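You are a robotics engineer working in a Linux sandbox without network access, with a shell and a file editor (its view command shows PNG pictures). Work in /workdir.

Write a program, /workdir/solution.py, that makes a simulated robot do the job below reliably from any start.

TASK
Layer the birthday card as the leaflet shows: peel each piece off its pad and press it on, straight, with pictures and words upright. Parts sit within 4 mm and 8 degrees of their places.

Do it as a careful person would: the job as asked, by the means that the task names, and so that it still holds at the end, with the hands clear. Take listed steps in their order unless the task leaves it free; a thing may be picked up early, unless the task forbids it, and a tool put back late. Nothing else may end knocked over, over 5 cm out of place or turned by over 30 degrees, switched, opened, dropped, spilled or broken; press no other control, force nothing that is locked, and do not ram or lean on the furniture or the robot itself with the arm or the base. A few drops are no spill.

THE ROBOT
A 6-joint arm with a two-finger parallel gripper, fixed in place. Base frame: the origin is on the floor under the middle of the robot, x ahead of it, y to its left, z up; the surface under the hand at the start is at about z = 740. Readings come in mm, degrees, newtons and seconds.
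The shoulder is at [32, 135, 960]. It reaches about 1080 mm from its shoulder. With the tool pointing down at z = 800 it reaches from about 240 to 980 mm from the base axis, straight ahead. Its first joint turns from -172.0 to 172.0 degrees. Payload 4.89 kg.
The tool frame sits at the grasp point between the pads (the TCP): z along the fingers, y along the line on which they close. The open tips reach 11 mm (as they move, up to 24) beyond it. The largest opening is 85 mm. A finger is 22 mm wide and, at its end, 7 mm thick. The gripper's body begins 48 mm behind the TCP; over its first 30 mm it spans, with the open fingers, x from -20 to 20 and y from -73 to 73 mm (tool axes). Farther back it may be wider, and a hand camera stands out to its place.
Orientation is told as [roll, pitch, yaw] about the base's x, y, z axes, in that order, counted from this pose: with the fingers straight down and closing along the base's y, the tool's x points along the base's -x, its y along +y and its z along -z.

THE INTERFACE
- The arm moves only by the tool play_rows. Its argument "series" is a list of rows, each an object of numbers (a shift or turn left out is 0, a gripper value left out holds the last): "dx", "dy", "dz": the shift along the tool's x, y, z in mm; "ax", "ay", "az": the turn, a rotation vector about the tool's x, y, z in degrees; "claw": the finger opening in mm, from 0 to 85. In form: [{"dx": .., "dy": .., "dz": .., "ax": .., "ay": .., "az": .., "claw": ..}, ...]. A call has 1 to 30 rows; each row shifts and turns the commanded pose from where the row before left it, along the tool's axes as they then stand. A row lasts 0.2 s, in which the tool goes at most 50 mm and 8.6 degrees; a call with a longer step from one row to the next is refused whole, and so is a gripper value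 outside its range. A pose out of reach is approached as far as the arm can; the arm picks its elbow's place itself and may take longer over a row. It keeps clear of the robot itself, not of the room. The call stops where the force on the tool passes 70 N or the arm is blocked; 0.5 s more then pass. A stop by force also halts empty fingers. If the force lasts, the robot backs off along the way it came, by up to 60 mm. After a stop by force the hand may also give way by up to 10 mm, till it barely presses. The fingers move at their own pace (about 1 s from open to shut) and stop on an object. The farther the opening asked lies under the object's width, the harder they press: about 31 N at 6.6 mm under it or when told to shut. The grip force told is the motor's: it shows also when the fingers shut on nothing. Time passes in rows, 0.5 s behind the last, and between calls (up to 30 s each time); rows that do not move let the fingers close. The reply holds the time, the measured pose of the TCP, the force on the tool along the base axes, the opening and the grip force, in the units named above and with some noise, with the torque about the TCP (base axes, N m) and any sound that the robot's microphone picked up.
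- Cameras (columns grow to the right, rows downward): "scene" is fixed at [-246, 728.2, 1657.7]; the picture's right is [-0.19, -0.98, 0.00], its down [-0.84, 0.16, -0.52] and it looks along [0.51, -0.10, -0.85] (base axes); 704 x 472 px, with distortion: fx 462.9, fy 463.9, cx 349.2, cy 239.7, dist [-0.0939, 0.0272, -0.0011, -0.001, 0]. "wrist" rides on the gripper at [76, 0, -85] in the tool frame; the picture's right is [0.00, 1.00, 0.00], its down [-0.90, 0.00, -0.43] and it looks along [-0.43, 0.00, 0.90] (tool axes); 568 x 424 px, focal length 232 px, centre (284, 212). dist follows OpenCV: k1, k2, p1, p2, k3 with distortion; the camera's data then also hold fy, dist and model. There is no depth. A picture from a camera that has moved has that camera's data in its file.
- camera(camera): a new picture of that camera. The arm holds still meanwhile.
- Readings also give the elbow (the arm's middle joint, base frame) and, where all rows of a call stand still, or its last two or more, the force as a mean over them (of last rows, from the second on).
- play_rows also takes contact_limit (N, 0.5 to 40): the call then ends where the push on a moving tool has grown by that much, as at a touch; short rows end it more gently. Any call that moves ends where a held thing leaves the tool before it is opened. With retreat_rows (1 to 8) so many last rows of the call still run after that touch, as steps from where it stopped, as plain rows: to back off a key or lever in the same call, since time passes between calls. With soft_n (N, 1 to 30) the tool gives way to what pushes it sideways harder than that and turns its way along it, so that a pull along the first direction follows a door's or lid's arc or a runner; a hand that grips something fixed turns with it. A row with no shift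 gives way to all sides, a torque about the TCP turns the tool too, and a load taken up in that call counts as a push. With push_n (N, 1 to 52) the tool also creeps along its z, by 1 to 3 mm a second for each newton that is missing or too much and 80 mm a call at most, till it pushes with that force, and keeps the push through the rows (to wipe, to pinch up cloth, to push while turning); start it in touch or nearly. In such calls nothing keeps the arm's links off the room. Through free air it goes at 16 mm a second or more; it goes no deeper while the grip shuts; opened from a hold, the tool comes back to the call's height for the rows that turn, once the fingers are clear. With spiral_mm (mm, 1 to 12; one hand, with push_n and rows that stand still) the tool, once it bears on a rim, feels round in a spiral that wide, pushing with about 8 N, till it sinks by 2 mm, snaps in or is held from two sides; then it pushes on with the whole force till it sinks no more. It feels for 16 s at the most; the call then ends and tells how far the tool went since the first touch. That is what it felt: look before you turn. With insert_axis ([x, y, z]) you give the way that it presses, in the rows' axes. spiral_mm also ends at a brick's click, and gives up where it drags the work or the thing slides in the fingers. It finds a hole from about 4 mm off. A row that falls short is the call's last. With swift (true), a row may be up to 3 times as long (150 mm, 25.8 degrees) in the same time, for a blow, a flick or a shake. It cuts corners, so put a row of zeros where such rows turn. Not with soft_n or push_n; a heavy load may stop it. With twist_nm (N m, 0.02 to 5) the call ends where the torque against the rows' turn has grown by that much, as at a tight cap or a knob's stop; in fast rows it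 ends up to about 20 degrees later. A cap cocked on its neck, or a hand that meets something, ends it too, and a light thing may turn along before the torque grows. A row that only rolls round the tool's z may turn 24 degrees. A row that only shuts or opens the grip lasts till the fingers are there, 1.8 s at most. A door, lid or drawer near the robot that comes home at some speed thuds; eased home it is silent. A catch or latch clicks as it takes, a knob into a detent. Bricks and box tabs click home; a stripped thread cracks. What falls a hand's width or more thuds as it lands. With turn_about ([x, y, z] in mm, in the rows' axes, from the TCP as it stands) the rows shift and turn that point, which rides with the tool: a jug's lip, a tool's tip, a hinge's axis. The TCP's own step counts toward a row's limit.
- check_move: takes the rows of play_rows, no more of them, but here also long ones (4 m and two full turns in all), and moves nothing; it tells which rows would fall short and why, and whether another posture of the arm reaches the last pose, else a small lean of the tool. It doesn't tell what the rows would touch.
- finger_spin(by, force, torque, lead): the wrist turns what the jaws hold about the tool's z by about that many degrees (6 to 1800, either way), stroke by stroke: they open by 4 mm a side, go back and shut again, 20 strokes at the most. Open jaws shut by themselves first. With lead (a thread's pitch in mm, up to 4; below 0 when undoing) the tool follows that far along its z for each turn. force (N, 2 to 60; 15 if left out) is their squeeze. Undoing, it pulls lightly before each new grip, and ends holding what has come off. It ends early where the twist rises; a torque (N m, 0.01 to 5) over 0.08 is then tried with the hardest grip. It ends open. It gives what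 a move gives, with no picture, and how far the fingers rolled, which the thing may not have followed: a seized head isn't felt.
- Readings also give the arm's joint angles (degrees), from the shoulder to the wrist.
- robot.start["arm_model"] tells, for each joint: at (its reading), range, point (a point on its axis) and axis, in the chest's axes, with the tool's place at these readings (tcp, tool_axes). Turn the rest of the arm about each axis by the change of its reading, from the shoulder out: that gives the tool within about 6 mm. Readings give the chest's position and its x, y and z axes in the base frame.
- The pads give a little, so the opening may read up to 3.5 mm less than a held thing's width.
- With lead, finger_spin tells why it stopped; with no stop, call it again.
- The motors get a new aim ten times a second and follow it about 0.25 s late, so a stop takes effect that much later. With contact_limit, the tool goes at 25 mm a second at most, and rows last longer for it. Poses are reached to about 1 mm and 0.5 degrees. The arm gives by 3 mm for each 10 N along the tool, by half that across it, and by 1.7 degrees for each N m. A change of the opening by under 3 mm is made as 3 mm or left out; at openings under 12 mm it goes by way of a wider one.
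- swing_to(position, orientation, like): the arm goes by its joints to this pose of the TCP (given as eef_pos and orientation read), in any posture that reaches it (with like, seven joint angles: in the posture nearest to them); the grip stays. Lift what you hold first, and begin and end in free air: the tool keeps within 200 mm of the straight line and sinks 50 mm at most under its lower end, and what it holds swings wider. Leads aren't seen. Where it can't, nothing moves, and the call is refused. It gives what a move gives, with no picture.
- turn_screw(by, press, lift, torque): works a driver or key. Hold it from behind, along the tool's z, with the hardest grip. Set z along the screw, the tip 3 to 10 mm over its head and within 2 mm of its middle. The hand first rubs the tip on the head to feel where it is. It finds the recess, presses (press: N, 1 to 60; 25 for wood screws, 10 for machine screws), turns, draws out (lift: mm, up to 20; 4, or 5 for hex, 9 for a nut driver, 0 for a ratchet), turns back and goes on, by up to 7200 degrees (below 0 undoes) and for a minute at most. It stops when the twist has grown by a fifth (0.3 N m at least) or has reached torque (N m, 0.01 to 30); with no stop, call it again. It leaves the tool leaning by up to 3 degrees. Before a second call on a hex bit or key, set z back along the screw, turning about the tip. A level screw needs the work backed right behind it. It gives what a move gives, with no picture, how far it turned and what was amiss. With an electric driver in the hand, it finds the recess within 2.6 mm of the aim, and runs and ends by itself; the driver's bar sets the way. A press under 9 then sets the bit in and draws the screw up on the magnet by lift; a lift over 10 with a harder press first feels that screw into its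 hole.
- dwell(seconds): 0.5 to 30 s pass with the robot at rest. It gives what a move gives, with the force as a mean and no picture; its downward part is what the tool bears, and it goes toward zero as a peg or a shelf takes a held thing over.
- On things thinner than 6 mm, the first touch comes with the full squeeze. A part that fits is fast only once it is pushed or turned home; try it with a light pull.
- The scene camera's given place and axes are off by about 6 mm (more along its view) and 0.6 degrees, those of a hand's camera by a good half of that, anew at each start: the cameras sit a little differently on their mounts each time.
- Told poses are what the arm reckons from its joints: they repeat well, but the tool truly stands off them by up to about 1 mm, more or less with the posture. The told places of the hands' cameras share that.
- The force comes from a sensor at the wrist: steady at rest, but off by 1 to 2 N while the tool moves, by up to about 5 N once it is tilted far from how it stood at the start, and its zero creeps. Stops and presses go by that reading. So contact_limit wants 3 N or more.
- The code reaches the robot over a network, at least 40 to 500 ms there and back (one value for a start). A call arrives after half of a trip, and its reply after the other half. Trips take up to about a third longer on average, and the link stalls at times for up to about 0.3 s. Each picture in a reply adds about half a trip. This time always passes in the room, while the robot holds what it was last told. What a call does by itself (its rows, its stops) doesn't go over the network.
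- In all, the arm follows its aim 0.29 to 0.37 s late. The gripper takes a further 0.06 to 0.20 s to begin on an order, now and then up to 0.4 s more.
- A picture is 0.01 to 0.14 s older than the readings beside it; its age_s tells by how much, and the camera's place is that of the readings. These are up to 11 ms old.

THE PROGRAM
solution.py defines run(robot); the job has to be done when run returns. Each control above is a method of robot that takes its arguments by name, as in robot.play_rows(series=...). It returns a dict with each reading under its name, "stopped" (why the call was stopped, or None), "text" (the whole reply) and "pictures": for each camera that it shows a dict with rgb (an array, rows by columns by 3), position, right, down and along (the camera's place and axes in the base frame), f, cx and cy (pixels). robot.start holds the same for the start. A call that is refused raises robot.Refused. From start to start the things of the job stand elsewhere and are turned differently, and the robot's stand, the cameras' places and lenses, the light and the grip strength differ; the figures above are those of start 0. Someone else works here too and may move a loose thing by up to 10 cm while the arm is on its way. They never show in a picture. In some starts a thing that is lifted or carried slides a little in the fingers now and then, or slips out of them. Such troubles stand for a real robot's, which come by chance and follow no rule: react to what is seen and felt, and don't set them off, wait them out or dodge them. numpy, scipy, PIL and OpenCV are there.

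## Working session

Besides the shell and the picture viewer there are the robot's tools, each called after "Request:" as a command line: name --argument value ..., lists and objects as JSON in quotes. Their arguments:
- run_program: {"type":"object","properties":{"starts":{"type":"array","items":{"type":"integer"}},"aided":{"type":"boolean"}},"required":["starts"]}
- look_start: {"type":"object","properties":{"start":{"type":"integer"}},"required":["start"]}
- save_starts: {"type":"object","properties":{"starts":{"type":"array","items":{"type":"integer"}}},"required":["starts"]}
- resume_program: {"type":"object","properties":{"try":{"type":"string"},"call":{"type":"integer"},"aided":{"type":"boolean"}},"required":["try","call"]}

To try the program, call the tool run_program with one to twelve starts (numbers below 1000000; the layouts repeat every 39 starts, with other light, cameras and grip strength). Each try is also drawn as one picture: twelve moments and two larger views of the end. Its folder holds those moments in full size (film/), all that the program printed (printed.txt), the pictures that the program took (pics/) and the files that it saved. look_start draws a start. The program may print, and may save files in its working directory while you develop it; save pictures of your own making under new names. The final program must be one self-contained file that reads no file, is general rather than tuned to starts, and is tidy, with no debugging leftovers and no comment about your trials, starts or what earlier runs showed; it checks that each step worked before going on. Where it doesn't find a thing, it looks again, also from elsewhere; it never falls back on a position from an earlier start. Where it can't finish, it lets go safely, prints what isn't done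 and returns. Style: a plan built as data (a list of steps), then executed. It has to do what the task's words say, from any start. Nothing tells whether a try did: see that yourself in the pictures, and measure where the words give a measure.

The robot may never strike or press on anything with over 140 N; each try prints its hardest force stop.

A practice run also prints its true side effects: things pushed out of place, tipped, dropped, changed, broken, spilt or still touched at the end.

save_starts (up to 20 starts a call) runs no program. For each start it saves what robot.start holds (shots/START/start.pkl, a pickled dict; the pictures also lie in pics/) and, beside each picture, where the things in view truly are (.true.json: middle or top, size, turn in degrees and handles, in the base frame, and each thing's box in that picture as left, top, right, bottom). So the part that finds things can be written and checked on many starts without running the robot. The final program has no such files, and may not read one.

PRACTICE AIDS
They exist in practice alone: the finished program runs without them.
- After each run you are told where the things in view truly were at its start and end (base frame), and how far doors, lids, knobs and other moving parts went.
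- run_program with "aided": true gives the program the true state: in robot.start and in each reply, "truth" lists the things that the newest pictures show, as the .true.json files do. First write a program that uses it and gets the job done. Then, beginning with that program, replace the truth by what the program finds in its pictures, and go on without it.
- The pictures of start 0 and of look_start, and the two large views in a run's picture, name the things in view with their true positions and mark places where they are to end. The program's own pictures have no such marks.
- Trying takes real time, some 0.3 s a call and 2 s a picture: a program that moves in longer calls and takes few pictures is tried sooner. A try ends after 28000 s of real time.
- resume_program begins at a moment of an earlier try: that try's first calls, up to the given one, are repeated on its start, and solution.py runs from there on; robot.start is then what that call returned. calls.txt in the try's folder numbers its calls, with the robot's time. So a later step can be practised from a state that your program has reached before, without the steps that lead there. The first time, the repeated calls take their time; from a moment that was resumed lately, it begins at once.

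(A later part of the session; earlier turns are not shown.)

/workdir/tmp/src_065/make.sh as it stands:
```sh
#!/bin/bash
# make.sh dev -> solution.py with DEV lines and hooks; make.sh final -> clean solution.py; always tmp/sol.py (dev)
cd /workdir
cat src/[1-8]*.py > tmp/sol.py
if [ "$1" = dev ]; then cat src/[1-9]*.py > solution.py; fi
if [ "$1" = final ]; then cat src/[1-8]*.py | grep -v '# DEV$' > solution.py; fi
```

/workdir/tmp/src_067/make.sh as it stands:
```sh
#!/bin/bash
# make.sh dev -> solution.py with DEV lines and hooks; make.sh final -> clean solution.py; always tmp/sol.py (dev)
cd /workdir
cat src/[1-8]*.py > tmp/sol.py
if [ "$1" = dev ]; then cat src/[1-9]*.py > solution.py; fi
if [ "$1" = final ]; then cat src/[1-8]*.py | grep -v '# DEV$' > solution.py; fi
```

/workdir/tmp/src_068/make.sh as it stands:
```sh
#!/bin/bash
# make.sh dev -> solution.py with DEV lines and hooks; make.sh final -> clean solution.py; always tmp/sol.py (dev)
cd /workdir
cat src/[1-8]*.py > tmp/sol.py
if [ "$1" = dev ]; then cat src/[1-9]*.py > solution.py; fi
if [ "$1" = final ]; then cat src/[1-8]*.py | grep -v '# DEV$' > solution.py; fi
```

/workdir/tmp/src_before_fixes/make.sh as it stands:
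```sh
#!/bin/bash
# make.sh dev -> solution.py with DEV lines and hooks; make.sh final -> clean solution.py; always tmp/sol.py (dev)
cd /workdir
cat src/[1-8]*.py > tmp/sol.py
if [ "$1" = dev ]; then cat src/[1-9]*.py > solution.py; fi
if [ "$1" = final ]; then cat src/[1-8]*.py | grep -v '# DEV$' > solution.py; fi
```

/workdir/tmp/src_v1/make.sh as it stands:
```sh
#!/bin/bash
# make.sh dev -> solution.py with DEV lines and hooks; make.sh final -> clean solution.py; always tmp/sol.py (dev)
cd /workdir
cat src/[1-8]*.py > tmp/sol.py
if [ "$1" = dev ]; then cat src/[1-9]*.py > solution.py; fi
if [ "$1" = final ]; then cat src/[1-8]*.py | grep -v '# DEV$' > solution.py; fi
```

```bash
cd /workdir && cat src/50_arm.py && sed -n 1,330p src/60_job.py
```

```text
# The arm.

FINGERS_DOWN = np.diag([-1.0, 1.0, -1.0])
CAMERA_IN_TOOL = np.array([76.0, 0.0, -86.0])
FINGER_WIDTH, FINGER_THICKNESS, SQUEEZE = 22.0, 7.0, 3.0
SURE_REACH = 800.0
TOUCH_FORCE, PRESS_FORCE, FIRM_GRIP, PUSH_FORCE, STRIP_FORCE = 5.0, 7.0, 12.0, 12.0, 30.0
GIVE_PER_NEWTON = 0.42


def tip_reach(opening):
    """How far the fingertips stand beyond the TCP; they swing on links as they open."""
    return np.sqrt(57.15 ** 2 - (opening / 2 - 6) ** 2) - 33.5


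class Arm:
    """Moves the tool in base coordinates; at and axes follow the pose that is commanded."""

    def __init__(self, robot):
        self.robot, self.reading, self.holding = robot, robot.start, False
        self.at, self.axes = self.measured()

    def measured(self):
        spin = Rotation.from_euler("xyz", self.reading["orientation"], degrees=True)
        return np.array(self.reading["eef_pos"], float), spin.as_matrix() @ FINGERS_DOWN

    def rows(self, at, axes, step, twist):
        spin = Rotation.from_matrix(self.axes.T @ axes).as_rotvec(degrees=True)
        count = int(max(np.linalg.norm(at - self.at) / step, np.linalg.norm(spin) / twist)) + 1
        shifts = [(at - self.at) @ self.axes @ turn(spin, i / count) for i in range(count)]
        return [dict(zip(("dx", "dy", "dz", "ax", "ay", "az"), (np.r_[shift, spin] / count).tolist()))
                for shift in shifts]

    def reaches(self, at, axes):
        """Whether the arm reaches a pose with a little to spare."""
        if np.hypot(*at[:2]) < SURE_REACH:
            return True
        rows = self.rows(at * [1.012, 1.012, 1.0], axes, 2000.0, 360.0)
        return "would fall short" not in self.robot.check_move(series=rows)

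    def move(self, at, axes=None, step=40.0, claw=None, rest=0, limit=None):
        """Goes straight to a pose. Returns whether a touch of limit newtons ended the way early."""
        at, axes = np.array(at, float), self.axes if axes is None else axes
        options = {} if limit is None else {"contact_limit": limit}
        for _ in range(3):
            rows = self.rows(at, axes, step, 8.0) + [{"dz": 0.0}] * rest
            if claw is not None:
                rows = [{**row, "claw": float(claw)} for row in rows]
            for first in range(0, len(rows), 30):
                self.reading = self.robot.play_rows(series=rows[first:first + 30], **options)
                if self.reading["stopped"]:
                    break
            why, (real_at, real_axes) = self.reading["stopped"], self.measured()
            if why: DEBUG['log']('stop', why[:60], real_at)  # DEV
            if not why:
                self.at, self.axes = at, axes
                if abs(self.push()) < 2.5:
                    lag = Rotation.from_matrix(axes.T @ real_axes).as_rotvec(degrees=True)
                    self.at, self.axes = (at + real_at) / 2, axes @ turn(lag, 0.3)
                return False
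            if limit is not None and "left the tool" not in why:
                way = at - self.at
                self.at = self.at + way * (way @ (real_at - self.at)) / max(way @ way, 1e-6)
                return True
            self.at, self.axes = real_at, real_axes
            if "left the tool" not in why:
                break
            if self.holding:
                self.holding = False
                raise Trouble("it slipped out of the fingers")
        raise Trouble(f"the arm was stopped: {why}")

    def lift(self, by, **options):
        return self.move(self.at + by * UP, **options)

    def settle(self, at):
        """Makes up for what the tool still lacks of a place in free air."""
        for _ in range(3):
            lack = at - self.measured()[0]
            if not 0.5 < np.linalg.norm(lack) < 4.0:
                return
            aim = self.at + lack
            self.move(aim, rest=1)
            self.at = aim

    def feel(self, level):
        """Sinks to a touch that is due at this height of the TCP. Returns how far above it that was."""
        before = np.inf
        for _ in range(5):
            touched = self.move([*self.at[:2], level - 7.0], step=1.0, limit=TOUCH_FORCE)
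            height = self.measured()[0][2]
            if not touched or height < level + 1.0 or before - height < 0.5:
                break
            before = height
        return height - level

    def push(self):
        return self.reading.get("mean force", self.reading["contact_force"])[2]

    def press(self, at):
        """Comes down on what should be felt at this place and pushes on it. Returns where it was felt."""
        self.move(at + 5 * UP, step=4.0, rest=3)
        idle = self.push()
        self.settle(np.r_[at[:2], self.measured()[0][2]])
        early = self.feel(at[2])
        if not -2.6 < early < 3.3:
            raise Trouble("it doesn't lie at the height of its layer")
        lack = PRESS_FORCE
        for _ in range(4):
            self.lift(-lack * GIVE_PER_NEWTON, step=1.0, rest=5)
            lack = PRESS_FORCE - (self.push() - idle)
            if lack < 2.0:
                DEBUG['log']('press', early, self.push() - idle, self.reading['opening'])  # DEV
                return at + early * UP
        raise Trouble("it gave way under the press")

    def rub(self, touch):
        """Brings back what clings to a fingertip, and rubs it off where it was pressed."""
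        self.move(touch + 3 * UP, step=3.0)
        for side, height in ((0, -2), (2.5, -2), (-2.5, -2), (0.5, -2), (0, 4)):
            self.move(touch + side * self.axes[:, 0] + height * UP, step=1.0)

    def claw(self, *openings):
        for _ in range(2):
            self.reading = self.robot.play_rows(series=[{"claw": float(gap)} for gap in openings])
            if not self.reading["stopped"]:
                return
            self.at, self.axes = self.measured()

    def shut_on(self, width):
        """Grips something of this width firmly."""
        self.claw(width + 3, width - SQUEEZE)
        if not self.grips(FIRM_GRIP):
            self.claw(width - 2 * SQUEEZE)
        DEBUG['log']('grip', self.reading['opening'], self.reading['grasp_force'])  # DEV
        if not self.grips() or abs(self.reading["opening"] - width) > 5:
            raise Trouble("the fingers didn't close on it")

    def grips(self, force=4.0):
        return self.reading["grasp_force"] > force and self.reading["opening"] > 3.0


# The job.

FOUND, CONFIRMED = 0.5, 0.42
CARRY_HEIGHT = 24.0
LEANS, MAX_ROLL = (0, 8, -8, 16, -16, 24, -24, 32, -32), 20.0
RELEASE_GAP, PRESS_OPENING, PRESS_OFFSET, PUSH_RUN_UP = 5.0, 30.0, 4.0, 15.0
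MAX_SHIFT, MAX_TURN = 3.2, 6.0


class Stage(IntEnum):
    LOOSE = 0
    LAID = 1
    DONE = 2


@dataclass(eq=False)
class Part:
    """One piece: its place on the card, where and which way up it is now, and where its pad stands.

    layers are the parts that go on top of it. It is upset once it has fallen or may have been struck.
    """
    front: Kind
    place: np.ndarray
    layers: tuple = ()
    pose: Pose = None
    face_down: bool = False
    upset: bool = False
    pad: Pose = None
    failed_holds: tuple = ()
    stage: Stage = Stage.LOOSE

    @property
    def riders(self):
        return [other for other in self.layers if other.stage > Stage.LOOSE]

    @property
    def kind(self):
        return self.front.back if self.face_down else self.front

    @property
    def looks(self):
        """Its kind, with the parts that have been laid on it drawn in."""
        marks = tuple((shape + (rider.place - self.place)[:2], colour) for rider in self.riders
                      for shape, colour in ((rider.kind.outline, rider.kind.colour), *rider.kind.marks))
        return replace(self.kind, marks=self.kind.marks + marks) if marks else self.kind

    @property
    def sides(self):
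        """The sides to look for: both, if it may have turned over and their colours tell."""
        front, back = self.front, self.front.back
        return [front, back] if self.pad and back and back.colour != front.colour else [self.looks]

    def __str__(self):
        return f"the {self.kind.name} for ({self.place[0]:.0f}, {self.place[1]:.0f})"


@dataclass(frozen=True)
class Hold:
    """The tool's pose in a piece's own frame, the piece's width there and the opening to get at it.

    spare is how much higher the fingertips could be and still grip.
    """
    at: np.ndarray
    axes: np.ndarray
    width: float
    opening: float
    spare: float

    def tool(self, at, axes):
        return at + axes @ self.at, axes @ self.axes

    def tips(self, at, axes, opening):
        """Points that the fingertips, and the shoulders behind them, sweep as they close on the piece."""
        reach = tip_reach(self.width)
        profile = [(y, reach) for y in np.linspace(self.width / 2 + 1, opening / 2 + FINGER_THICKNESS, 5)]
        profile.append((opening / 2 + FINGER_THICKNESS + 5, reach - 5))
        points = [(x, side * y, z) for side in (-1, 1) for y, z in profile
                  for x in np.linspace(-0.5, 0.5, 5) * (FINGER_WIDTH + 3)]
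        tool_at, tool_axes = self.tool(at, axes)
        return tool_at + np.array(points) @ tool_axes.T

    def levelled(self, pose):
        """This hold on a tilted piece, rolled about the lower edge toward level fingertips."""
        cross = np.degrees(np.arcsin((pose.axes @ self.axes)[2, 1]))
        roll = turn(self.axes[:, 0], np.clip(cross, -MAX_ROLL, MAX_ROLL))
        edge = self.at + self.axes @ [0, -np.sign(cross) * self.width / 2, self.at[2]]
        return replace(self, at=edge + roll @ (self.at - edge), axes=roll @ self.axes)


def holds(kind, leans):
    """Ways to hold a kind of piece, the plainest first. Leaning the tool extends the arm's reach."""
    slides = [side * share for share in (0.15, 0.3, 0.42, 0.52) if share <= kind.leeway for side in (1, -1)]
    spare = kind.depth + (kind.height - 3) / 3
    for lean, slide, room, grip, flip in product(leans, (0, *slides), (12.0, 6.0), kind.grips, (0, 180)):
        ahead = turn(UP, grip.turn)[:, 0]
        axes = turn(UP, grip.turn + flip) @ turn([0, 1, 0], lean) @ FINGERS_DOWN
        slant = FINGER_WIDTH * np.sin(np.radians(abs(lean)))
        tips = ahead * (grip.shift + slide * abs(ahead[:2] @ kind.size))
        tips = tips - (kind.face + kind.depth - 0.4 * slant) * UP
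        yield Hold(tips - axes[:, 2] * tip_reach(grip.width), axes, grip.width, grip.width + room,
                   spare - (0.15 if len(kind.outline) == 4 else 0.4) * slant)


class Job:
    """What is known about the kit, and the steps that a plan is made of."""

    def __init__(self, robot):
        self.robot, self.arm = robot, Arm(robot)
        self.parts = [Part(kind, np.array([x, y, level + kind.face])) for kind, x, y, level in LEAFLET]
        for part in self.parts:
            part.layers = tuple(other for other in self.parts
                                if other.place[2] > part.place[2] and distance(other.place, part.place) < 10)
        self.mount, self.struck = np.zeros(6), set()
        self.card = self.hold = None

    # What lies where.

    def place(self, part):
        return Pose(self.card.world(part.place), self.card.yaw)

    def twins(self, part):
        return [other.pose.at for other in self.parts
                if other is not part and other.front is part.front and other.pose]

    def ground(self, points, part):
        """The height of whatever lies under these points, leaving out one part and its riders."""
        local = self.card.local(points)
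        level = np.where(within(local - spatial(BOARD_MIDDLE), BOARD_SIZE), BOARD_TOP, TABLE_TOP)
        level[within(local, PLATE_SIZE)] = PLATE_TOP
        for size in (CARD_SIZE, *STOP_SPANS):
            level[within(local, size)] = 0.0
        level += self.card.at[2]
        for other in self.parts:
            kind, blocks = other.kind, []
            if other.pad:
                blocks.append((other.pad, PAD_SHARE * kind.size, self.card.at[2] + PAD_TOP))
            if other.pose and other not in (part, *part.riders):
                blocks.append((other.pose, kind.size, other.pose.at[2] - kind.face + kind.height))
            for pose, size, top in blocks:
                level = np.maximum(level, top * within(pose.local(points), size))
        return level

    def resting(self, part, side, pose):
        """The pose of a part, this side up, that has sunk from a pose as low as its ground lets it."""
        points = side.cover()
        ground = self.ground(Pose(pose.at, pose.yaw).world(points), part)
        *rise, level = linprog(UP, -(spatial(points) + UP), -ground, bounds=(None, None)).x
        slope = np.hypot(*rise) + 1e-9
        hinge = turn(UP, pose.yaw - 90) @ spatial(rise) / slope
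        tilt = hinge * np.degrees(np.arcsin(min(slope, 0.6)))
        return Pose(np.r_[pose.at[:2], level + side.face], pose.yaw, tuple(tilt))

    def on_card(self, part):
        return within(self.card.local(part.pose.world(part.kind.cover())), CARD_SIZE).any()

    def fits(self, part, pose):
        place = self.place(part)
        return distance(pose.at, place.at) <= MAX_SHIFT and abs(wrap(pose.yaw - place.yaw)) <= MAX_TURN

    def free_pads(self, part, kind=None):
        """The pads with no other part on them, or those of them that are made for one kind."""
        others = [other for other in self.parts if other.pose and other not in (part, *part.riders)]
        pads = [other.pad for other in self.parts if other.pad and kind in (None, other.front)]
        return [pad for pad in pads
                if all(distance(other.pose.at, pad.at) > other.kind.radius for other in others)]

    def on_pad(self, part):
        return any(distance(part.pose.at, pad.at) < 5 for pad in self.free_pads(part))

    # Moving and looking.

    def wrist_turn(self, axes):
        """How far a tool's axes are turned from the middle of the wrist's range over this board."""
        ahead = -axes[:, 0] @ self.card.axes
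        return abs(np.degrees(np.arctan2(ahead[0], ahead[1])))

    def travel(self, at, axes, **options):
        """Goes to a pose above the kit; a long turn passes through the middle of the wrist's range."""
        if self.card and axes[:, 0] @ self.arm.axes[:, 0] < -0.5:
            self.arm.move((at + self.arm.at) / 2, turn(UP, self.card.yaw + 90) @ FINGERS_DOWN, **options)
        self.arm.move(at, axes, rest=1, **options)

    def above(self, at, axes, opening):
        """The point over this one at which the fingertips clear the kit."""
        return np.r_[at[:2], self.card.at[2] + CARRY_HEIGHT + tip_reach(opening) + 40 * abs(axes[2, 1])]

    def rise(self):
        """Goes straight up until the fingertips clear the kit."""
        clear = self.above(self.arm.at, self.arm.axes, self.arm.reading["opening"])
        if clear[2] > self.arm.at[2] + 1.0:
            self.arm.move(clear, step=5.0, rest=1)

    def view(self, camera="wrist"):
        view = View(self.robot.camera(camera=camera)["pictures"][camera], camera == "wrist")
        if camera == "wrist":
            view.mount = self.mount
        if self.card:
            view.balance(self.card)
        return view

    def look(self, point, yaw, height, claw=None):
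        """A wrist picture of a point from this far above it; the tool leans if it is out of reach."""
        sideways = np.cross(point, UP) / np.hypot(*point[:2])
        for lean in (0, 10, 20, 30, 40):
            axes = turn(sideways, lean) @ turn(UP, yaw) @ FINGERS_DOWN
            at = point - axes @ (CAMERA_IN_TOOL + [-0.17 * height, 0, height])
            if self.arm.reaches(at, axes):
                self.travel(at, axes, claw=claw)
                return self.view()
        raise Trouble("the camera can't be brought over it")

    def between_fingers(self, view, part, near, shade):
        """Matches a part that shows between the fingers, which shade it."""
        view = copy(view)
        view.last_row, view.gain = view.tones.shape[0] - 2, view.gain * shade
        return spot(view, part.looks, near, (20, 20), 25)

    def in_hand(self):
        """Where the held piece is, going by the hold."""
        at, axes = self.arm.measured()
        axes = axes @ self.hold.axes.T
        return Pose(at - axes @ self.hold.at, np.degrees(np.arctan2(axes[1, 0], axes[0, 0])))

    def follow_card(self, view):
        """Updates the card's pose within its play. Returns whether it was there."""
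        card = fit_card([view], self.card)
        DEBUG['log']('card', DEBUG['card'], card and self.card.local(card.at))  # DEV
        self.card = card or self.card
        return card is not None

    def card_guesses(self):
        """Where the card may be: where it was, then what the cameras show from about the start."""
        yield self.card
        yield find_board(self.view("scene"))
        start = np.r_[self.robot.start["eef_pos"][:2], TABLE_Z + 360]
        for bearing in (0, 25, 50):
            spin = turn(UP, bearing * np.sign(start[0] - start[1]))
            self.travel(spin @ start, spin @ FINGERS_DOWN)
            yield find_board(self.view("scene"))
            yield find_board(self.view())

    def sightings(self, part, views):
        """The best match of a part in each view, the likeliest first."""
        found = []
        for view, side in product(views, part.sides):
            level = self.card.at[2] + PAD_TOP + part.front.face
            middle = view.points(np.array([[view.picture["cx"], 0.6 * FINGER_ROW]]), level)[0]
            height = view.camera()[0][2] - level
            found.append(spot(view, side, Pose(middle, self.card.yaw),
                              (0.8 * height, 0.48 * height), taken=self.twins(part)))
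        DEBUG['log']('sight', part.kind.name, [(s, self.card.local(p.at)[:2], wrap(p.yaw - self.card.yaw)) for s, p in found])  # DEV
        return [pose for score, pose in sorted(found, key=lambda item: -item[0]) if score > 0.3]

    def board_views(self, stations, height):
        return [self.look(self.card.world(np.add(BOARD_MIDDLE, station)), self.card.yaw + 90, height, 85)
                for station in stations]

    def guesses(self, part):
        """Where a part may be: where it was last, then what ever wider searches turn up."""
        if part.pose:
            yield part.pose
        self.find_card()
        if part.pose:
            yield part.pose
        yield from self.sightings(part, self.board_views([(-230, -10), (0, -10), (230, -10)], 300))
        stations = [(x, y) for y in (-120, 70) for x in (-300, -100, 100, 300)]
        yield from self.sightings(part, self.board_views(stations, 240))[:4]

    # The steps.

    def find_card(self):
        """Finds the board and its card. If they have been moved, all that lies on them went along."""
        for guess in filter(None, self.card_guesses()):
            view = self.look(guess.world([0, 35]), guess.yaw + 90, 380)
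            rough = find_board(view)
            if rough and self.card:
                rough = Pose(np.r_[rough.at[:2], self.card.at[2]], rough.yaw)
            card = rough and fit_card([view], rough, (24, 12, 6), (30, 30, 10))
            if card:
                break
        else:
            raise Trouble("the card is nowhere to be seen")
        old, self.card = self.card, card
        if old and (distance(old.at, card.at) > 3 or abs(wrap(card.yaw - old.yaw)) > 2):
            for part in self.parts:
                part.pose, part.pad = (
                    pose and Pose(card.world(old.local(pose.at)), pose.yaw + card.yaw - old.yaw)
                    for pose in (part.pose, part.pad))

    def calibrate(self):
        """Finds how the wrist camera sits, from views of the card and a touch on it."""
        views = [self.look(self.card.world(aim), self.card.yaw + yaw, height) for aim, yaw, height in
                 (((0, 0), 180, 230), ((70, 0), 90, 180), ((-70, 0), 90, 180), ((0, 0), 0, 230))]
        mount_doubts = (10, 10, 20, 1, 1, 0.5)
        card = fit_card(views, self.card, (24, 12, 5, 2), (30, 30, 10, 0.02, *mount_doubts))
        if not card:
            raise Trouble("the views of the card don't agree")
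        touch = card.at + tip_reach(30) * UP
        self.travel(touch + 25 * UP, card.axes @ FINGERS_DOWN, claw=30)
        self.arm.move(touch + 15 * UP, step=6.0)
        felt = Pose(card.at + self.arm.feel(touch[2]) * UP, card.yaw)
        self.rise()
        DEBUG['log']('level', card.at, felt.at[2], views[0].mount)  # DEV
        card = fit_card(views, felt, (8, 3, 1.5), (5, 5, 3, 0.02, *mount_doubts))
        if not card:
            raise Trouble("the card's height as felt doesn't agree with its views")
        self.card, self.mount = card, views[0].mount

    def survey(self):
        """Finds the pieces on their pads; of like pieces, the nearest to the card goes first."""
        views = self.board_views([(230, -10), (0, -10), (-230, -10)], 300)
        for kind in dict.fromkeys(part.kind for part in self.parts):
            parts = [part for part in self.parts if part.kind is kind]
            for part in parts:
                part.pose = next(iter(self.sightings(part, views)), None)
            poses = sorted((part.pose for part in parts),
                           key=lambda pose: distance(pose.at, self.card.at) if pose else np.inf)
            for part, pose in zip(parts, poses):
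                part.pose = part.pad = pose

    def locate(self, part):
        """Finds a part in a picture taken from straight above it."""
        first = part.kind.grips[0].turn
        for guess in self.guesses(part):
            for yaw in (first, 90 - first):
                guess = self.resting(part, part.kind, guess)
                aim = np.clip(self.card.local(guess.at), (-350, -130, 0), (350, 170, 20))
                view = self.look(self.card.world(aim), self.card.yaw + yaw, 170, 70)
```

```bash
cd /workdir && sed -n 331,750p src/60_job.py
```

```text
                found = {side: self.make_out(view, part, side, guess) for side in part.sides}
                side = max(found, key=lambda side: found[side][0])
                score, pose = found[side]
                DEBUG['seen']('locate' + '_back' * (side is part.front.back), self, part, score, pose)  # DEV
                if score < CONFIRMED:
                    break
                if score > FOUND and distance(pose.at, guess.at) < 15:
                    part.face_down = side is part.front.back
                    return self.note(part, pose)
                guess = pose
        raise Trouble("it is nowhere to be seen")

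    def make_out(self, view, part, side, guess):
        """Matches a part's side near a guess, and again at the height and tilt that it must have there."""
        taken = self.twins(part)
        score, pose = spot(view, side, Pose(guess.at, guess.yaw), (70, 70), taken=taken)
        for _ in range(3):
            rest = self.resting(part, side, pose)
            if np.allclose(rest.at, pose.at, atol=0.7) and np.allclose(rest.tilt, pose.tilt, atol=3):
                break
            at = view.points(view.pixels(pose.at[None]), rest.at[2])[0]
            score, pose = spot(view, side, replace(rest, at=at), (9, 9), taken=taken)
        return score, pose

    def note(self, part, pose):
        """Records where a part lies, and which parts on the card it may have struck."""
        if not part.pose or distance(pose.at, part.pose.at) > 3:
            part.failed_holds = ()
        part.pose = pose
        part.upset = part.upset or not part.pad or distance(pose.at, part.pad.at) > 4
        if not part.upset:
            part.pad = pose
        if not self.on_card(part):
            return self.reopen()
        self.over_card(part)
        if abs(pose.at[2] - self.place(part).at[2]) < 1 and not part.face_down and self.fits(part, pose):
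            part.stage = Stage.LAID
        points = pose.world(part.kind.cover())
        for other in self.parts:
            if other.stage == Stage.DONE and within(other.pose.local(points), other.kind.size + 40).any():
                self.struck |= {other, *other.riders}

    def reopen(self):
        """Has the parts that may have been struck looked at and pressed again."""
        while self.struck:
            part = self.struck.pop()
            part.stage, part.upset = min(part.stage, Stage.LAID), True

    def grasps(self, part, pose, leans=(0,)):
        """The holds on a part at this pose, as deep as the ground lets them; a stray gets extra depth."""
        failed = part.failed_holds if pose is part.pose else ()
        extra = 0.0 if self.on_pad(part) else 2.5
        square = [hold for hold in holds(part.kind, leans)
                  if max(self.wrist_turn(frame.axes @ hold.axes) for frame in (pose, self.card)) < 115]
        for hold in square + [hold.levelled(pose) for hold in square if pose.slope > 3]:
            tips, closing = hold.tips(pose.at, pose.axes, hold.opening), pose.axes @ hold.axes[:, 1]
            lack = max(-extra, (self.ground(tips, part) - tips[:, 2]).max())
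            doubt = min(1.3, np.degrees(np.arcsin(abs(closing[2]))) / 8)
            doubt += 2 * sum(abs(closing @ way) > 0.9 for way in failed)
            yield replace(hold, at=hold.at + lack * pose.axes[2], spare=hold.spare - lack - doubt)

    def choose_hold(self, part):
        """The plainest hold in reach that is deep enough, else the deepest."""
        pose, refused = part.pose, []
        enough = min(1.0, 0.2 + pose.slope / 8)
        for hold in sorted(self.grasps(part, pose, LEANS), key=lambda hold: -min(hold.spare, enough)):
            at, axes = hold.tool(pose.at, pose.axes)
            if hold.spare < -1.5 - 2 * len(part.failed_holds):
                break
            if not any(np.allclose(axes, other) for other in refused):
                if self.arm.reaches(self.above(at, axes, hold.width), axes):
                    DEBUG['log']('hold', (hold.spare, hold.at, hold.width, hold.opening), 'tilt', pose.slope)  # DEV
                    return hold
                refused.append(axes)
        raise Trouble("the fingers can't get at it")

    def handy(self, part, pose):
        return any(hold.spare >= 0 for hold in self.grasps(part, pose))

    def way_out(self, part, angle):
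        """The poses of a part that slides straight on until it is handy or lies much flatter, or None."""
        kind, start = part.kind, part.pose
        underside = spatial(kind.cover() * (1 - 5 / kind.size)) - kind.face * UP
        step, path, easy = 4 * turn(UP, start.yaw + angle)[:, 0], [start], 0
        while easy < 2:
            pose = replace(path[-1], at=path[-1].at + step)
            points = pose.world(underside) + step / 2
            if len(path) > 26 or (self.ground(points, part) - points[:, 2]).max() > 1.2:
                return None
            path.append(min(pose, self.resting(part, kind, pose), key=lambda pose: pose.at[2]))
            easy = easy + 1 if path[-1].slope < start.slope - 12 or self.handy(part, path[-1]) else 0
        return path

    def pushes(self, part):
        """Ways out that shut fingers can push a part along: the path, the tips' start and their heading."""
        kind = part.kind
        for angle in (0, 90, 180, 270):
            length, width = np.roll(kind.size, angle // 90)
            topples = abs((part.pose.axes @ turn(UP, angle))[2, 0]) > 0.57
            path, heading = not topples and self.way_out(part, angle), part.pose.yaw + angle
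            for aside, side in product(np.arange(0, max(10, 0.3 * width), 2), (1, -1)) if path else ():
                rear = turn(UP, angle) @ [-length / 2, side * aside, 0.7 * (kind.height - kind.face)]
                start = Pose(Pose(part.pose.world(rear), heading).world([-PUSH_RUN_UP, 0]), heading)
                sole = start.world(lattice(12, 8, 4))
                level = max(self.ground(sole + pose.at - part.pose.at, part).max() for pose in path) + 0.9
                if all(pose.world(rear)[2] > level + 1.8 for pose in path[:-2]):
                    yield path, np.r_[start.at[:2], level], heading
                    break

    def push_clear(self, part):
        """Pushes a part that lies awkwardly by its edge to where the fingers can get at it."""
        arm = self.arm
        for _ in range(3):
            if self.handy(part, part.pose):
                return
            for path, start, heading in sorted(self.pushes(part), key=lambda push: len(push[0])):
                axes = min((turn(UP, heading + flip) @ FINGERS_DOWN for flip in (0, 180)), key=self.wrist_turn)
                at = start + tip_reach(0) * UP
                far = distance(path[0].at, path[-1].at) + PUSH_RUN_UP - FINGER_WIDTH / 2
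                end = at + far * turn(UP, heading)[:, 0]
                if all(arm.reaches(self.above(point, axes, 0), axes) for point in (at, end)):
                    break
            else:
                return
            self.travel(self.above(at, axes, 0), axes, claw=0)
            if arm.move(at, step=3.0, rest=1, limit=PUSH_FORCE):
                arm.lift(2)
            arm.settle(at)
            arm.move([*end[:2], arm.at[2]], step=2.5, limit=PUSH_FORCE)
            DEBUG['log']('push', self.card.local(path[0].at), path[0].slope, self.card.local(path[-1].at), 'short', arm.measured()[0] - end, np.array(arm.reading['contact_force']) @ self.card.axes)  # DEV
            part.pose, part.failed_holds = path[-1], ()
            arm.move(arm.at - 3 * (end - at) / far, step=2.5)
            self.rise()
            self.locate(part)
            DEBUG['log']('pushed', self.card.local(part.pose.at))  # DEV

    def retrieve(self, part):
        """Puts a part that has strayed back on a pad, from where it can be taken squarely."""
        pads = self.free_pads(part, part.front)
        if not pads or self.on_pad(part):
            return
        points = part.pose.world(part.kind.cover()) - part.kind.face * UP
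        beneath = [other for other in self.parts if other.stage > Stage.LOOSE
                   and np.abs(points[:, 2] - other.pose.at[2]).max() < 1.5
                   and within(other.pose.local(points), other.kind.size).any()]
        other = min(beneath, key=lambda other: distance(other.pose.at, part.pose.at), default=None)
        offset = other and part.pose.local(other.pose.at)[:2]
        self.peel(part)
        if other:
            self.strip(part, offset + [0, other.kind.size[1] / 2])
        self.hover(part, Pose(min((pad.at for pad in pads), key=np.linalg.norm), self.card.yaw))
        self.let_go()
        self.locate(part)

    def strip(self, part, edge):
        """Skims the held part over a pad, which catches by this edge whatever sticks under it."""
        arm, pad = self.arm, self.parts[0].pad
        self.hover(part, Pose(pad.world([0, -PAD_SHARE * MAT.size[1] / 2 - 12] - edge), pad.yaw))
        held = self.in_hand()
        lowest = min(held.at[2] - part.kind.face, self.hold.tips(held.at, held.axes, 0)[:, 2].min())
        arm.lift(self.card.at[2] + PAD_TOP + 0.7 - lowest, step=4.0, rest=1)
        arm.move(arm.at + 28 * pad.axes[:, 1], step=2.0, limit=STRIP_FORCE)
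        DEBUG['log']('strip')  # DEV
        self.rise()

    def peel(self, part):
        """Takes a part by its edges and lifts it off what it lies on."""
        arm = self.arm
        self.hold = hold = self.choose_hold(part)
        at, axes = hold.tool(part.pose.at, part.pose.axes)
        part.failed_holds += (axes[:, 1],)
        self.travel(self.above(at, axes, hold.width), axes, claw=hold.opening)
        arm.move(at + (part.kind.height + part.kind.depth + 3) * UP, step=8.0)
        if all(arm.move(at, step=2.5, limit=TOUCH_FORCE + 1) for _ in range(2)):
            if arm.measured()[0][2] > at[2] + part.kind.depth + 1.2:
                raise Trouble("a finger came down on something")
        else:
            arm.settle(at)
        arm.shut_on(hold.width)
        if self.on_card(part):
            self.work_loose(part)
        arm.holding = True
        self.rise()
        if not arm.grips():
            raise Trouble("it stayed behind")
        part.failed_holds = ()

    def work_loose(self, part):
        """Slides a gripped part to where there is most room, since its glue may have taken."""
        arm, pose = self.arm, part.pose
        points = np.r_[pose.world(part.kind.cover()) - part.kind.face * UP,
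                       self.hold.tips(pose.at, pose.axes, self.hold.width)]

        def overlap(way):
            return sum(np.maximum(self.ground(points + far * way, part) - points[:, 2] - 1, 0).sum()
                       for far in (4, 8, 12))

        way = min((turn(UP, self.card.yaw + angle)[:, 0] for angle in (90, 270, 0, 180)), key=overlap)
        arm.move(arm.at + 7 * way + 0.4 * UP, step=1.0)
        part.pose = replace(pose, at=pose.at + 7 * way)
        arm.lift(6, step=2.0, rest=1)
        card = fit_card([self.view()], self.card, (8.0, 1.5), (5.0, 5.0, 3.0, 20.0))
        DEBUG['log']('loose', way @ self.card.axes, card and self.card.local(card.at))  # DEV
        if card and card.at[2] > self.card.at[2] + 3:
            arm.lift(-6, step=2.0)
            raise Trouble("it sticks to the card")

    def hover(self, part, pose):
        """Brings the held part over a pose."""
        at, axes = self.hold.tool(pose.at, pose.axes)
        try:
            self.travel(self.above(at, axes, self.hold.width), axes, step=20.0)
        finally:
            part.pose = self.in_hand()
        if not self.arm.grips():
            raise Trouble("it slipped out of the fingers")

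    def turn_up(self, part):
        """Puts a part that lies face down on a free pad, and turns it over from there."""
        for _ in range(6):
            if not part.face_down:
                return
            pad = min(self.free_pads(part), key=lambda pad: distance(self.card.local(pad.at), TURNING_SPOT))
            if distance(part.pose.at, pad.at) < 4:
                self.tip_over(part)
            else:
                self.peel(part)
                self.hover(part, Pose(pad.at, self.card.yaw - part.kind.grips[0].turn))
                self.let_go()
            self.locate(part)
        raise Trouble("it keeps landing face down")

    def tip_over(self, part):
        """Grips a part leaning one way, and lets it go over bare board leaning far the other way."""
        arm, width = self.arm, part.kind.grips[0].width

        def leaning(middle, lean):
            """The tool's pose with this point just inside the fingertips' corner."""
            axes = turn(UP, self.card.yaw + 180) @ FINGERS_DOWN @ turn([0, 1, 0], lean)
            return middle - axes @ [5 - FINGER_WIDTH / 2, 0, tip_reach(width) - 5], axes

        at, axes = leaning(np.r_[part.pose.at[:2], self.card.at[2] + PAD_TOP + 6.7], -42)
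        self.travel(*leaning(part.pose.at + 80 * UP, 0), claw=width + 10)
        arm.move(at + 25 * UP, axes, rest=1)
        arm.move(at, step=3.0, limit=2 * TOUCH_FORCE)
        arm.settle(at)
        arm.shut_on(width)
        arm.holding = True
        arm.lift(50, step=8.0)
        at, axes = leaning(self.card.world([*BARE_SPOT, BOARD_TOP + 20]), 75)
        part.pose, part.face_down = Pose(self.card.world(BARE_SPOT), part.pose.yaw), False
        try:
            arm.move(at + 50 * UP, axes, rest=1)
            arm.move(at, step=3.0, limit=TOUCH_FORCE + 1)
            DEBUG['log']('tip', arm.measured()[0] - at)  # DEV
        finally:
            arm.holding = False
            arm.claw(width + 10)
            arm.lift(60, step=10.0)
            arm.move(*leaning(part.pose.at + 100 * UP, 0))

    def carry(self, part):
        """Brings the held part over its place, and looks whether it has slid in the fingers."""
        source = part.pose
        self.hover(part, self.place(part))
        view, meant = self.view(), part.pose
        if not self.follow_card(view):
            self.hover(part, source)
            self.let_go()
            self.over_card(part)
            raise Trouble("the card wasn't where it had been")
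        score, pose = self.between_fingers(view, part, meant, 0.68)
        DEBUG['seen']('hand', self, part, score, pose)  # DEV
        at, axes = self.arm.measured()
        ahead = np.cross(UP, axes[:, 1])
        slide, twist = (pose.at - meant.at) @ ahead, wrap(pose.yaw - meant.yaw)
        slide, twist = slide * (not -3 < slide < 4.5), twist * (abs(twist) > 3.5)
        if score > CONFIRMED and (slide or twist):
            DEBUG['log']('SLID', slide, twist)  # DEV
            pose = Pose(meant.at + slide * ahead, meant.yaw + twist)
            self.hold = replace(self.hold, at=pose.local(at), axes=pose.axes.T @ axes)

    def lower(self, part):
        """Sinks until the part or the fingertips touch down."""
        arm, hold, place = self.arm, self.hold, self.place(part)
        at, axes = hold.tool(place.at, place.axes)
        tips = hold.tips(place.at, place.axes, hold.width)
        at = at + max(0.0, (self.ground(tips, part) - tips[:, 2]).max()) * UP
        if distance(at, arm.at) > 3:
            self.travel(self.above(at, axes, hold.width), axes)
        part.pose = place
        arm.move(at + 5 * UP, axes, step=5.0, rest=1)
        arm.settle(np.r_[at[:2], arm.measured()[0][2]])
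        arm.feel(at[2])
        DEBUG['log']('lower', arm.measured()[0] - at)  # DEV
        if not arm.grips():
            raise Trouble("it slipped out of the fingers")

    def release(self, part):
        """Lets go, backs off and looks that the part lies in its place, not on a finger."""
        arm, hold, down = self.arm, self.hold, self.arm.measured()[0]
        arm.holding = False
        for _ in range(5):
            arm.claw(hold.width + RELEASE_GAP)
            self.rise()
            view = self.view()
            self.follow_card(view)
            score, pose = self.between_fingers(view, part, self.place(part), 0.85)
            DEBUG['seen']('laid', self, part, score, pose)  # DEV
            if score > CONFIRMED and self.fits(part, pose):
                part.pose = pose
                return
            held_score, held = self.between_fingers(view, part, self.in_hand(), 0.68)
            if held_score < max(score, 0.35) or distance(held.at, self.in_hand().at) > 7:
                if self.in_place(part):
                    return
                raise Trouble("it doesn't lie in its place")
            DEBUG['log']('CLING', held_score)  # DEV
            arm.move(down + UP, step=4.0)
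            arm.claw(hold.width - SQUEEZE)
        raise Trouble("it clings to a finger")

    def inspect(self, part):
        """Looks that an upset part is in its place, face up. If its sides look alike, its height tells."""
        if part.upset and not self.in_place(part):
            raise Trouble("it doesn't lie in its place")
        if not (part.upset and part.front.back and len(part.sides) == 1):
            return
        foot = Pose(self.card.world(part.place[:2]), self.card.yaw)
        views = [self.look(foot.world([x, 0]), foot.yaw + 90, 170, 70) for x in (-90, 90)]
        card = fit_card(views, self.card, doubts=(5.0, 5.0, 3.0, 5.0)) or self.card
        height = bulk_level(views, part.kind, foot) - card.at[2]
        DEBUG['log']('bulk', height, card.at[2] - self.card.at[2]); DEBUG['seen']('insp', self, part, 0, foot)  # DEV
        part.face_down = height > 0.53 * part.kind.height
        if part.face_down:
            raise Trouble("it lies face down")

    def fingertip_on(self, part):
        """The tool's pose with one fingertip on a part, and room for the other."""
        top = part.pose.at + (part.kind.height - part.kind.face) * UP

        def crowding(choice):
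            axes, span = choice
            points = top + span + spatial(lattice(12, 8, 4)) @ axes.T
            return max(-3.0, self.ground(points, part).max() - top[2])

        turns = [turn(UP, self.card.yaw + yaw) @ FINGERS_DOWN for yaw in (0, 90)]
        axes, span = min(((axes, side * (PRESS_OPENING + FINGER_THICKNESS) * axes[:, 1])
                          for axes in turns for side in (1, -1)), key=crowding)
        return top + span / 2 + tip_reach(PRESS_OPENING) * UP, axes

    def press(self, part):
        """Presses the top of a stack with a fingertip, until it stays put as the finger leaves it."""
        if part.riders:
            return
        for _ in range(6):
            at, axes = self.fingertip_on(part)
            at = at - PRESS_OFFSET * axes[:, 0]
            self.travel(self.above(at, axes, PRESS_OPENING), axes, claw=PRESS_OPENING)
            touch = self.arm.press(at)
            self.rise()
            view = self.view()
            self.follow_card(view)
            score, pose = self.between_fingers(view, part, part.pose, 0.9)
            DEBUG['seen']('pressed', self, part, score, pose)  # DEV
            shift = distance(pose.at, part.pose.at) if score > CONFIRMED else np.inf
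            if shift < 1.8 or view.washes_out(part.kind):
                return
            DEBUG['log']('MOVED', shift, score)  # DEV
            if shift < 5:
                part.pose = pose
            else:
                self.arm.rub(touch)
        raise Trouble("it doesn't stay down")

    def over_card(self, part):
        """A view of a part's place with an end of the card; the card is sought anew if it is gone."""
        x, y, level = part.place
        for height in (max(150, 3.3 * part.kind.radius), 230):
            aim = [x or min(0.0, 0.46 * height - 98), y, level]
            view = self.look(self.card.world(aim), self.card.yaw + part.kind.grips[0].turn, height, 70)
            if self.follow_card(view):
                return view
            self.find_card()
        raise Trouble("the card's edges don't show")

    def in_place(self, part):
        """Looks from above whether a part lies in its place."""
        kind, view = part.looks, self.over_card(part)
        score, pose = spot(view, kind, self.place(part), (20, 20), taken=self.twins(part))
        DEBUG['seen']('check', self, part, score, pose)  # DEV
        if score > CONFIRMED and self.fits(part, pose):
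            part.pose = pose
            return True
        return view.washes_out(kind)

    def confirm(self, part):
        """Marks a part as done if it still lies in its place after the press."""
        if not self.in_place(part):
            raise Trouble("it doesn't lie in its place")
        self.reopen()
        part.stage = Stage.DONE

    def let_go(self):
        """Sets down what the fingers may hold and lifts them clear of the kit."""
        arm, raised = self.arm, self.arm.holding
        arm.holding = False
        if arm.grips():
            if raised:
                arm.feel(self.card.at[2] + TABLE_TOP + tip_reach(arm.reading["opening"]))
            arm.claw(min(85.0, arm.reading["opening"] + RELEASE_GAP + 2))
        if self.card:
            self.rise()

    def withdraw(self):
        self.let_go()
        self.arm.move([*self.arm.at[:2], max(self.arm.at[2], TABLE_Z + 200)])
```

```bash
cd /workdir && cat src/70_plan.py src/90_dev.py src/91_test.py src/92_inject.py; cat tmp/t_card.py tmp/t_edge.py; cat tmp/ed.py
```

```text
# The plan.

TRIES = 6


@dataclass(frozen=True)
class Step:
    """An action of the job; one on a part is due until the part is at the stage that it serves."""
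    action: Callable
    part: Part = None
    serves: Stage = Stage.DONE

    @property
    def due(self):
        return self.part is not None and self.part.stage < self.serves


def make_plan(job):
    laying = (Job.locate, Job.push_clear, Job.turn_up, Job.retrieve,
              Job.peel, Job.carry, Job.lower, Job.release)
    fixing = (Job.inspect, Job.press, Job.confirm)
    plan = [Step(Job.find_card), Step(Job.calibrate), Step(Job.survey)]
    for part in job.parts:
        plan += [Step(action, part, Stage.LAID) for action in laying]
        plan += [Step(action, part) for action in fixing]
    return plan


def execute(job, plan):
    """Takes the steps in order. Goes back to the first one that is due if a part needs doing again."""
    index, failures = 0, Counter()
    while index < len(plan):
        step, part = plan[index], plan[index].part
        try:
            DEBUG['step'](job, step)  # DEV
            step.action(job, *([part] if part else []))
            index += 1
        except (Trouble, job.robot.Refused) as trouble:
            print(f"{step.action.__name__} failed on {part or 'the kit'}: {trouble}")
            DEBUG['log']('fail', trouble)  # DEV
            if part:
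                part.stage = Stage.LOOSE
            failures[part] += 1
            if failures[part] == TRIES:
                return
            job.let_go()
            index = 0
        if part:
            first = next((i for i, other in enumerate(plan) if other.due), len(plan))
            if first > index or first < len(plan) and plan[first].part is not part:
                index = first


def run(robot):
    job = Job(robot)
    DEBUG['job'] = job  # DEV
    try:
        execute(job, make_plan(job))
        job.withdraw()
    except (Trouble, robot.Refused) as trouble:
        print(f"The hand could not get clear: {trouble}")
    left = [str(part) for part in job.parts if part.stage < Stage.DONE]
    print("Not done: " + "; ".join(left) if left else "The card is finished.")


# ---- dev hooks (never in the final file)
import pickle, re, time
_run = run
class Proxy:
    def __init__(s, r): s.r = r; s.start = r.start; s.Refused = r.Refused; s.truth = r.start.get('truth'); s.n = 0; s.tag = ''; s.hook = None
    def check_move(s, **k): return s.r.check_move(**k)
    def play_rows(s, **k):
        r = s.hook(s, k) if s.hook else None
        r = r or s.r.play_rows(**k); s.truth = r.get('truth') or s.truth; return r
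    def camera(s, camera):
        r = s.r.camera(camera=camera); s.truth = r.get('truth'); j = DEBUG['job']
        pickle.dump(dict(pic=r['pictures'][camera], truth=s.truth, mount=j.mount, card=j.card and (j.card.at, j.card.yaw), last={k: v for k, v in j.arm.reading.items() if k not in ('pictures', 'truth')}), open(f'{s.n:03d}_{s.tag}.pkl', 'wb')); s.n += 1
        return r
def fmt(x):
    if isinstance(x, (float, np.floating)): return '%.2f' % x if abs(x) < 1 else '%.1f' % x
    if isinstance(x, (list, tuple, np.ndarray)): return '[' + ' '.join(fmt(y) for y in x) + ']'
    return str(x)
def log(*a):
    t = ' '.join(fmt(x) for x in a); open('log.txt', 'a').write(t + '\n')
    if str(a[0]).isupper(): print(DEBUG['robot'].tag, t)
def true_of(part, at):
    T = [t for t in DEBUG['robot'].truth or [] if part.kind.name.split()[0] in t['name']]
    return min(T, key=lambda t: distance(t['centre'], at)) if T else None
def seen(tag, job, part, score, pose):
    t = true_of(part, pose.at); p = job.place(part)
    log(tag, 'pic', DEBUG['robot'].n - 1, score, 'vs place', p.local(pose.at), wrap(pose.yaw - p.yaw), *(('vs truth', (pose.at - t['centre']) @ job.card.axes, wrap(pose.yaw - t['yaw']), 'tilt', t['tilt']) if t else ()))
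def step(job, st):
    r = DEBUG['robot']; r.tag = st.action.__name__ + ('_%d' % job.parts.index(st.part) if st.part else ''); log('--', r.tag, st.part or '', job.arm.reading['t'], 'cpu', time.process_time())
    if 'inject' in globals(): inject(job, st)
def run(robot):
    DEBUG.update(robot=Proxy(robot), log=log, seen=seen, step=step)
    if 'before' in globals(): before()
    _run(DEBUG['robot'])
    if 'after' in globals(): after(DEBUG['job'])
TILT = False
def report(job, tag):
    r = DEBUG['robot']; r.tag = tag; job.look(job.card.at, job.card.yaw + 90, 200, 70)
    T = r.truth; c = [t for t in T if 'blank' in t['name']][0]; C = Pose(np.array(c['centre']), c['yaw']); out = []; worst = [0, 0]
    for i, p in enumerate(job.parts):
        if INJECT and i not in INJECT.get('only', [i]) or p.stage == 0 and job.parts[i - 1].stage == 0: continue
        t = true_of(p, C.world(p.place))
        if not t: out.append((str(p), None)); continue
        e = distance(t['centre'], C.world(p.place)); y = abs(wrap(t['yaw'] - c['yaw'], p.front.symmetry or 1e-9)); z = t['foot_top_z'][0] - c['foot_top_z'][1] - p.place[2] + p.kind.face
        worst = [max(worst[0], e), max(worst[1], y)]
        if e > 3 or y > 5 or t['tilt'] > 2 or abs(z) > 1.1: out.append((str(p), e, y, t['tilt'], z))
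    log('END', 'worst', worst, 'card tilt', c['tilt'], out)
def after(job):
    r = DEBUG['robot']; a = job.arm
    if not r.truth: return
    report(job, 'end')
    if not TILT or any(p.stage < 2 for p in job.parts): return
    def rel():
        c = [t for t in r.truth if 'blank' in t['name']][0]
        return c['tilt'], sum(1 for t in r.truth if t['name'].split()[-1] not in ('board', 'leaflet', 'blank')), [t['name'] for t in r.truth if t['name'].split()[-1] not in ('board', 'leaflet') and abs(t['tilt'] - c['tilt']) > 3]
    at = job.parts[2].pose.at + (tip_reach(56) - 3.2) * UP; R = job.card.axes @ FINGERS_DOWN
    job.travel(at + 30 * UP, R, claw=62); a.move(at, step=3, rest=1); a.settle(at); a.claw(59, 53)
    a.lift(5, step=2); a.lift(150, step=15); r.tag = 'up'; job.view()
    a.move(a.at, turn(job.card.axes[:, 0], 75) @ a.axes, rest=8); log('TILT', *rel())
INJECT = dict(parts=[10, 11, 12], n=2, hard=30)
if INJECT:
    TRIES = 6 + INJECT['n']
    _rng = np.random.default_rng(); _count = Counter()
    def flip(job, p):
        if p.front is BOW: job.peel(p); job.hover(p, Pose(p.pad.at, job.card.yaw - 90)); job.let_go(); job.locate(p)
        job.tip_over(p); job.locate(p); log('flipped', p.face_down, true_of(p, p.pose.at)['tilt'])
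    def inject(job, st):
        r = DEBUG['robot']; r.hook = None
        if st.action is Job.turn_up and INJECT.get('flip') and st.part.front.back and not _count[st.part]:
            _count[st.part] = 1; flip(job, st.part)
        if st.action is not Job.carry: return
        i = job.parts.index(st.part)
        if i not in INJECT['parts'] or _count[i] >= INJECT['n']: return
        _count[i] += 1
        if INJECT.get('hard'):
            p = st.part; a, b = p.pose.at, job.place(p).at
            for _ in range(INJECT['hard']):
                q = job.resting(p, p.kind, Pose(a + _rng.uniform(0.02, 0.98) * (b - a), job.card.yaw))
                if not job.handy(p, q) or i < 9 and q.at[2] - p.kind.face > job.card.at[2] + 3.5: break
            job.hover(p, Pose(q.at, q.yaw)); job.arm.holding = False; job.arm.claw(job.hold.width + 6)
            r.truth = r.r.camera(camera='wrist').get('truth'); t = true_of(p, q.at)
            log('drop', i, t and (job.card.local(t['centre']), wrap(t['yaw'] - job.card.yaw), t['tilt']))
            raise Trouble('it slipped out')
        def hook(s, k):
            s.hook = None; rows = [dict(x) for x in k['series']]; n = int(_rng.integers(0, max(1, len(rows) - 2)))
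            rows = (rows + [{'dz': 0.0}] * 4)[:n + 3]
            for x in rows[n:]: x['claw'] = job.hold.width + 6
            rep = s.r.play_rows(series=rows); rep = dict(s.r.play_rows(series=[{'dz': 0.0}] * 2))
            s.truth = s.r.camera(camera='wrist').get('truth'); t = true_of(st.part, rep['eef_pos'])
            log('drop', i, t and (job.card.local(t['centre']), wrap(t['yaw'] - job.card.yaw), t['tilt']))
            rep['stopped'] = 'the held thing left the tool'; return rep
        r.hook = hook
    _print = print
    def print(*a):
        if 'slipped out' not in str(a[0]) and not ('only' in INJECT and 'Not done' in str(a[0])): _print(*a)
    if 'only' in INJECT:
        _make_plan = make_plan
        def make_plan(job): return [s for s in _make_plan(job) if not s.part or job.parts.index(s.part) in INJECT['only']]
import sys; sys.path.insert(0,'tmp')
from sol import *
from v import load,glob
from multiprocessing import Pool
def f(fn):
    d=load(fn); v=View(d['pic'],True); v.mount=d['mount']; card=Pose(*d['card'])
    c=fit_card([v],card); n,s,due=DEBUG['card']
    bad=[fit_card([v],Pose(card.world(o),card.yaw)) for o in ((0,9),(-9,0))]
    return fn[5:],s/due,c and distance(c.at,card.at),[bool(b and distance(b.at,card.at)>3) for b in bad]
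if __name__=='__main__':
    F=[x for x in sorted(glob.glob('runs/0[4-7]*/*.pkl')) if any(k in x for k in('carry','release','press','confirm')) and '070_start34' not in x and x[5:8] in('042','060','065','068','069','070')]
    R=Pool(4).map(f,F); print(len(R))
    print([(r[0],round(r[1],2)) for r in sorted(R,key=lambda r:r[1])[:8]])
    print([(r[0],r[2] and round(r[2],1)) for r in R if r[2] is None or r[2]>2.2])
    for k in('carry','release','press','confirm'): print(k,'shifted accepted',np.mean([r[3] for r in R if k in r[0]],0).round(2))
import sys; sys.path.insert(0,'tmp')
from sol import *
from v import load,save,grid,glob
g=[]
for a in sys.argv[1:]:
    r,n=a.split(':'); d=load(glob.glob(f'runs/{r}/{int(n):03d}_*.pkl')[0])
    v=View(d['pic'],True); v.mount=d['mount']; card=Pose(*d['card'])
    im=cv2.resize(d['pic']['rgb'][:260],None,fx=1.4,fy=1.4)
    for p in v.pixels(card.world(rim(box(*CARD_SIZE),160)[0])): cv2.circle(im,tuple((p*1.4).astype(int).tolist()),0,(0,255,0),-1)
    for p in card_edges(v,card,6.0)[0]: cv2.circle(im,tuple((p*1.4).astype(int).tolist()),1,(255,0,0),-1)
    c=fit_card([v],card); print(a,c and (card.local(c.at).round(1),round(c.yaw-card.yaw,1)),DEBUG['card']); g.append(im)
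save('tmp/a.png',grid(g,2))
A, J, S, K, PL = 'src/50_arm.py', 'src/60_job.py', 'src/40_see.py', 'src/20_kit.py', 'src/70_plan.py'
def sub(path, old, new):
    s = open(path).read(); assert s.count(old) == 1, (path, old, s.count(old)); open(path, 'w').write(s.replace(old, new))
def between(path, a, b, new):
    s = open(path).read(); i = s.index(a); j = s.index(b, i); open(path, 'w').write(s[:i] + new + s[j:])
```

```bash
cd /workdir && src/make.sh dev; python3 tmp/t_edge.py 068_start22:233 068_start22:234
```

```text
068_start22:233 None (51, np.int64(51), np.int64(107))
068_start22:234 (array([0. , 0.2, 0. ]), np.float64(-0.0)) (92, np.int64(92), np.int64(107))
```

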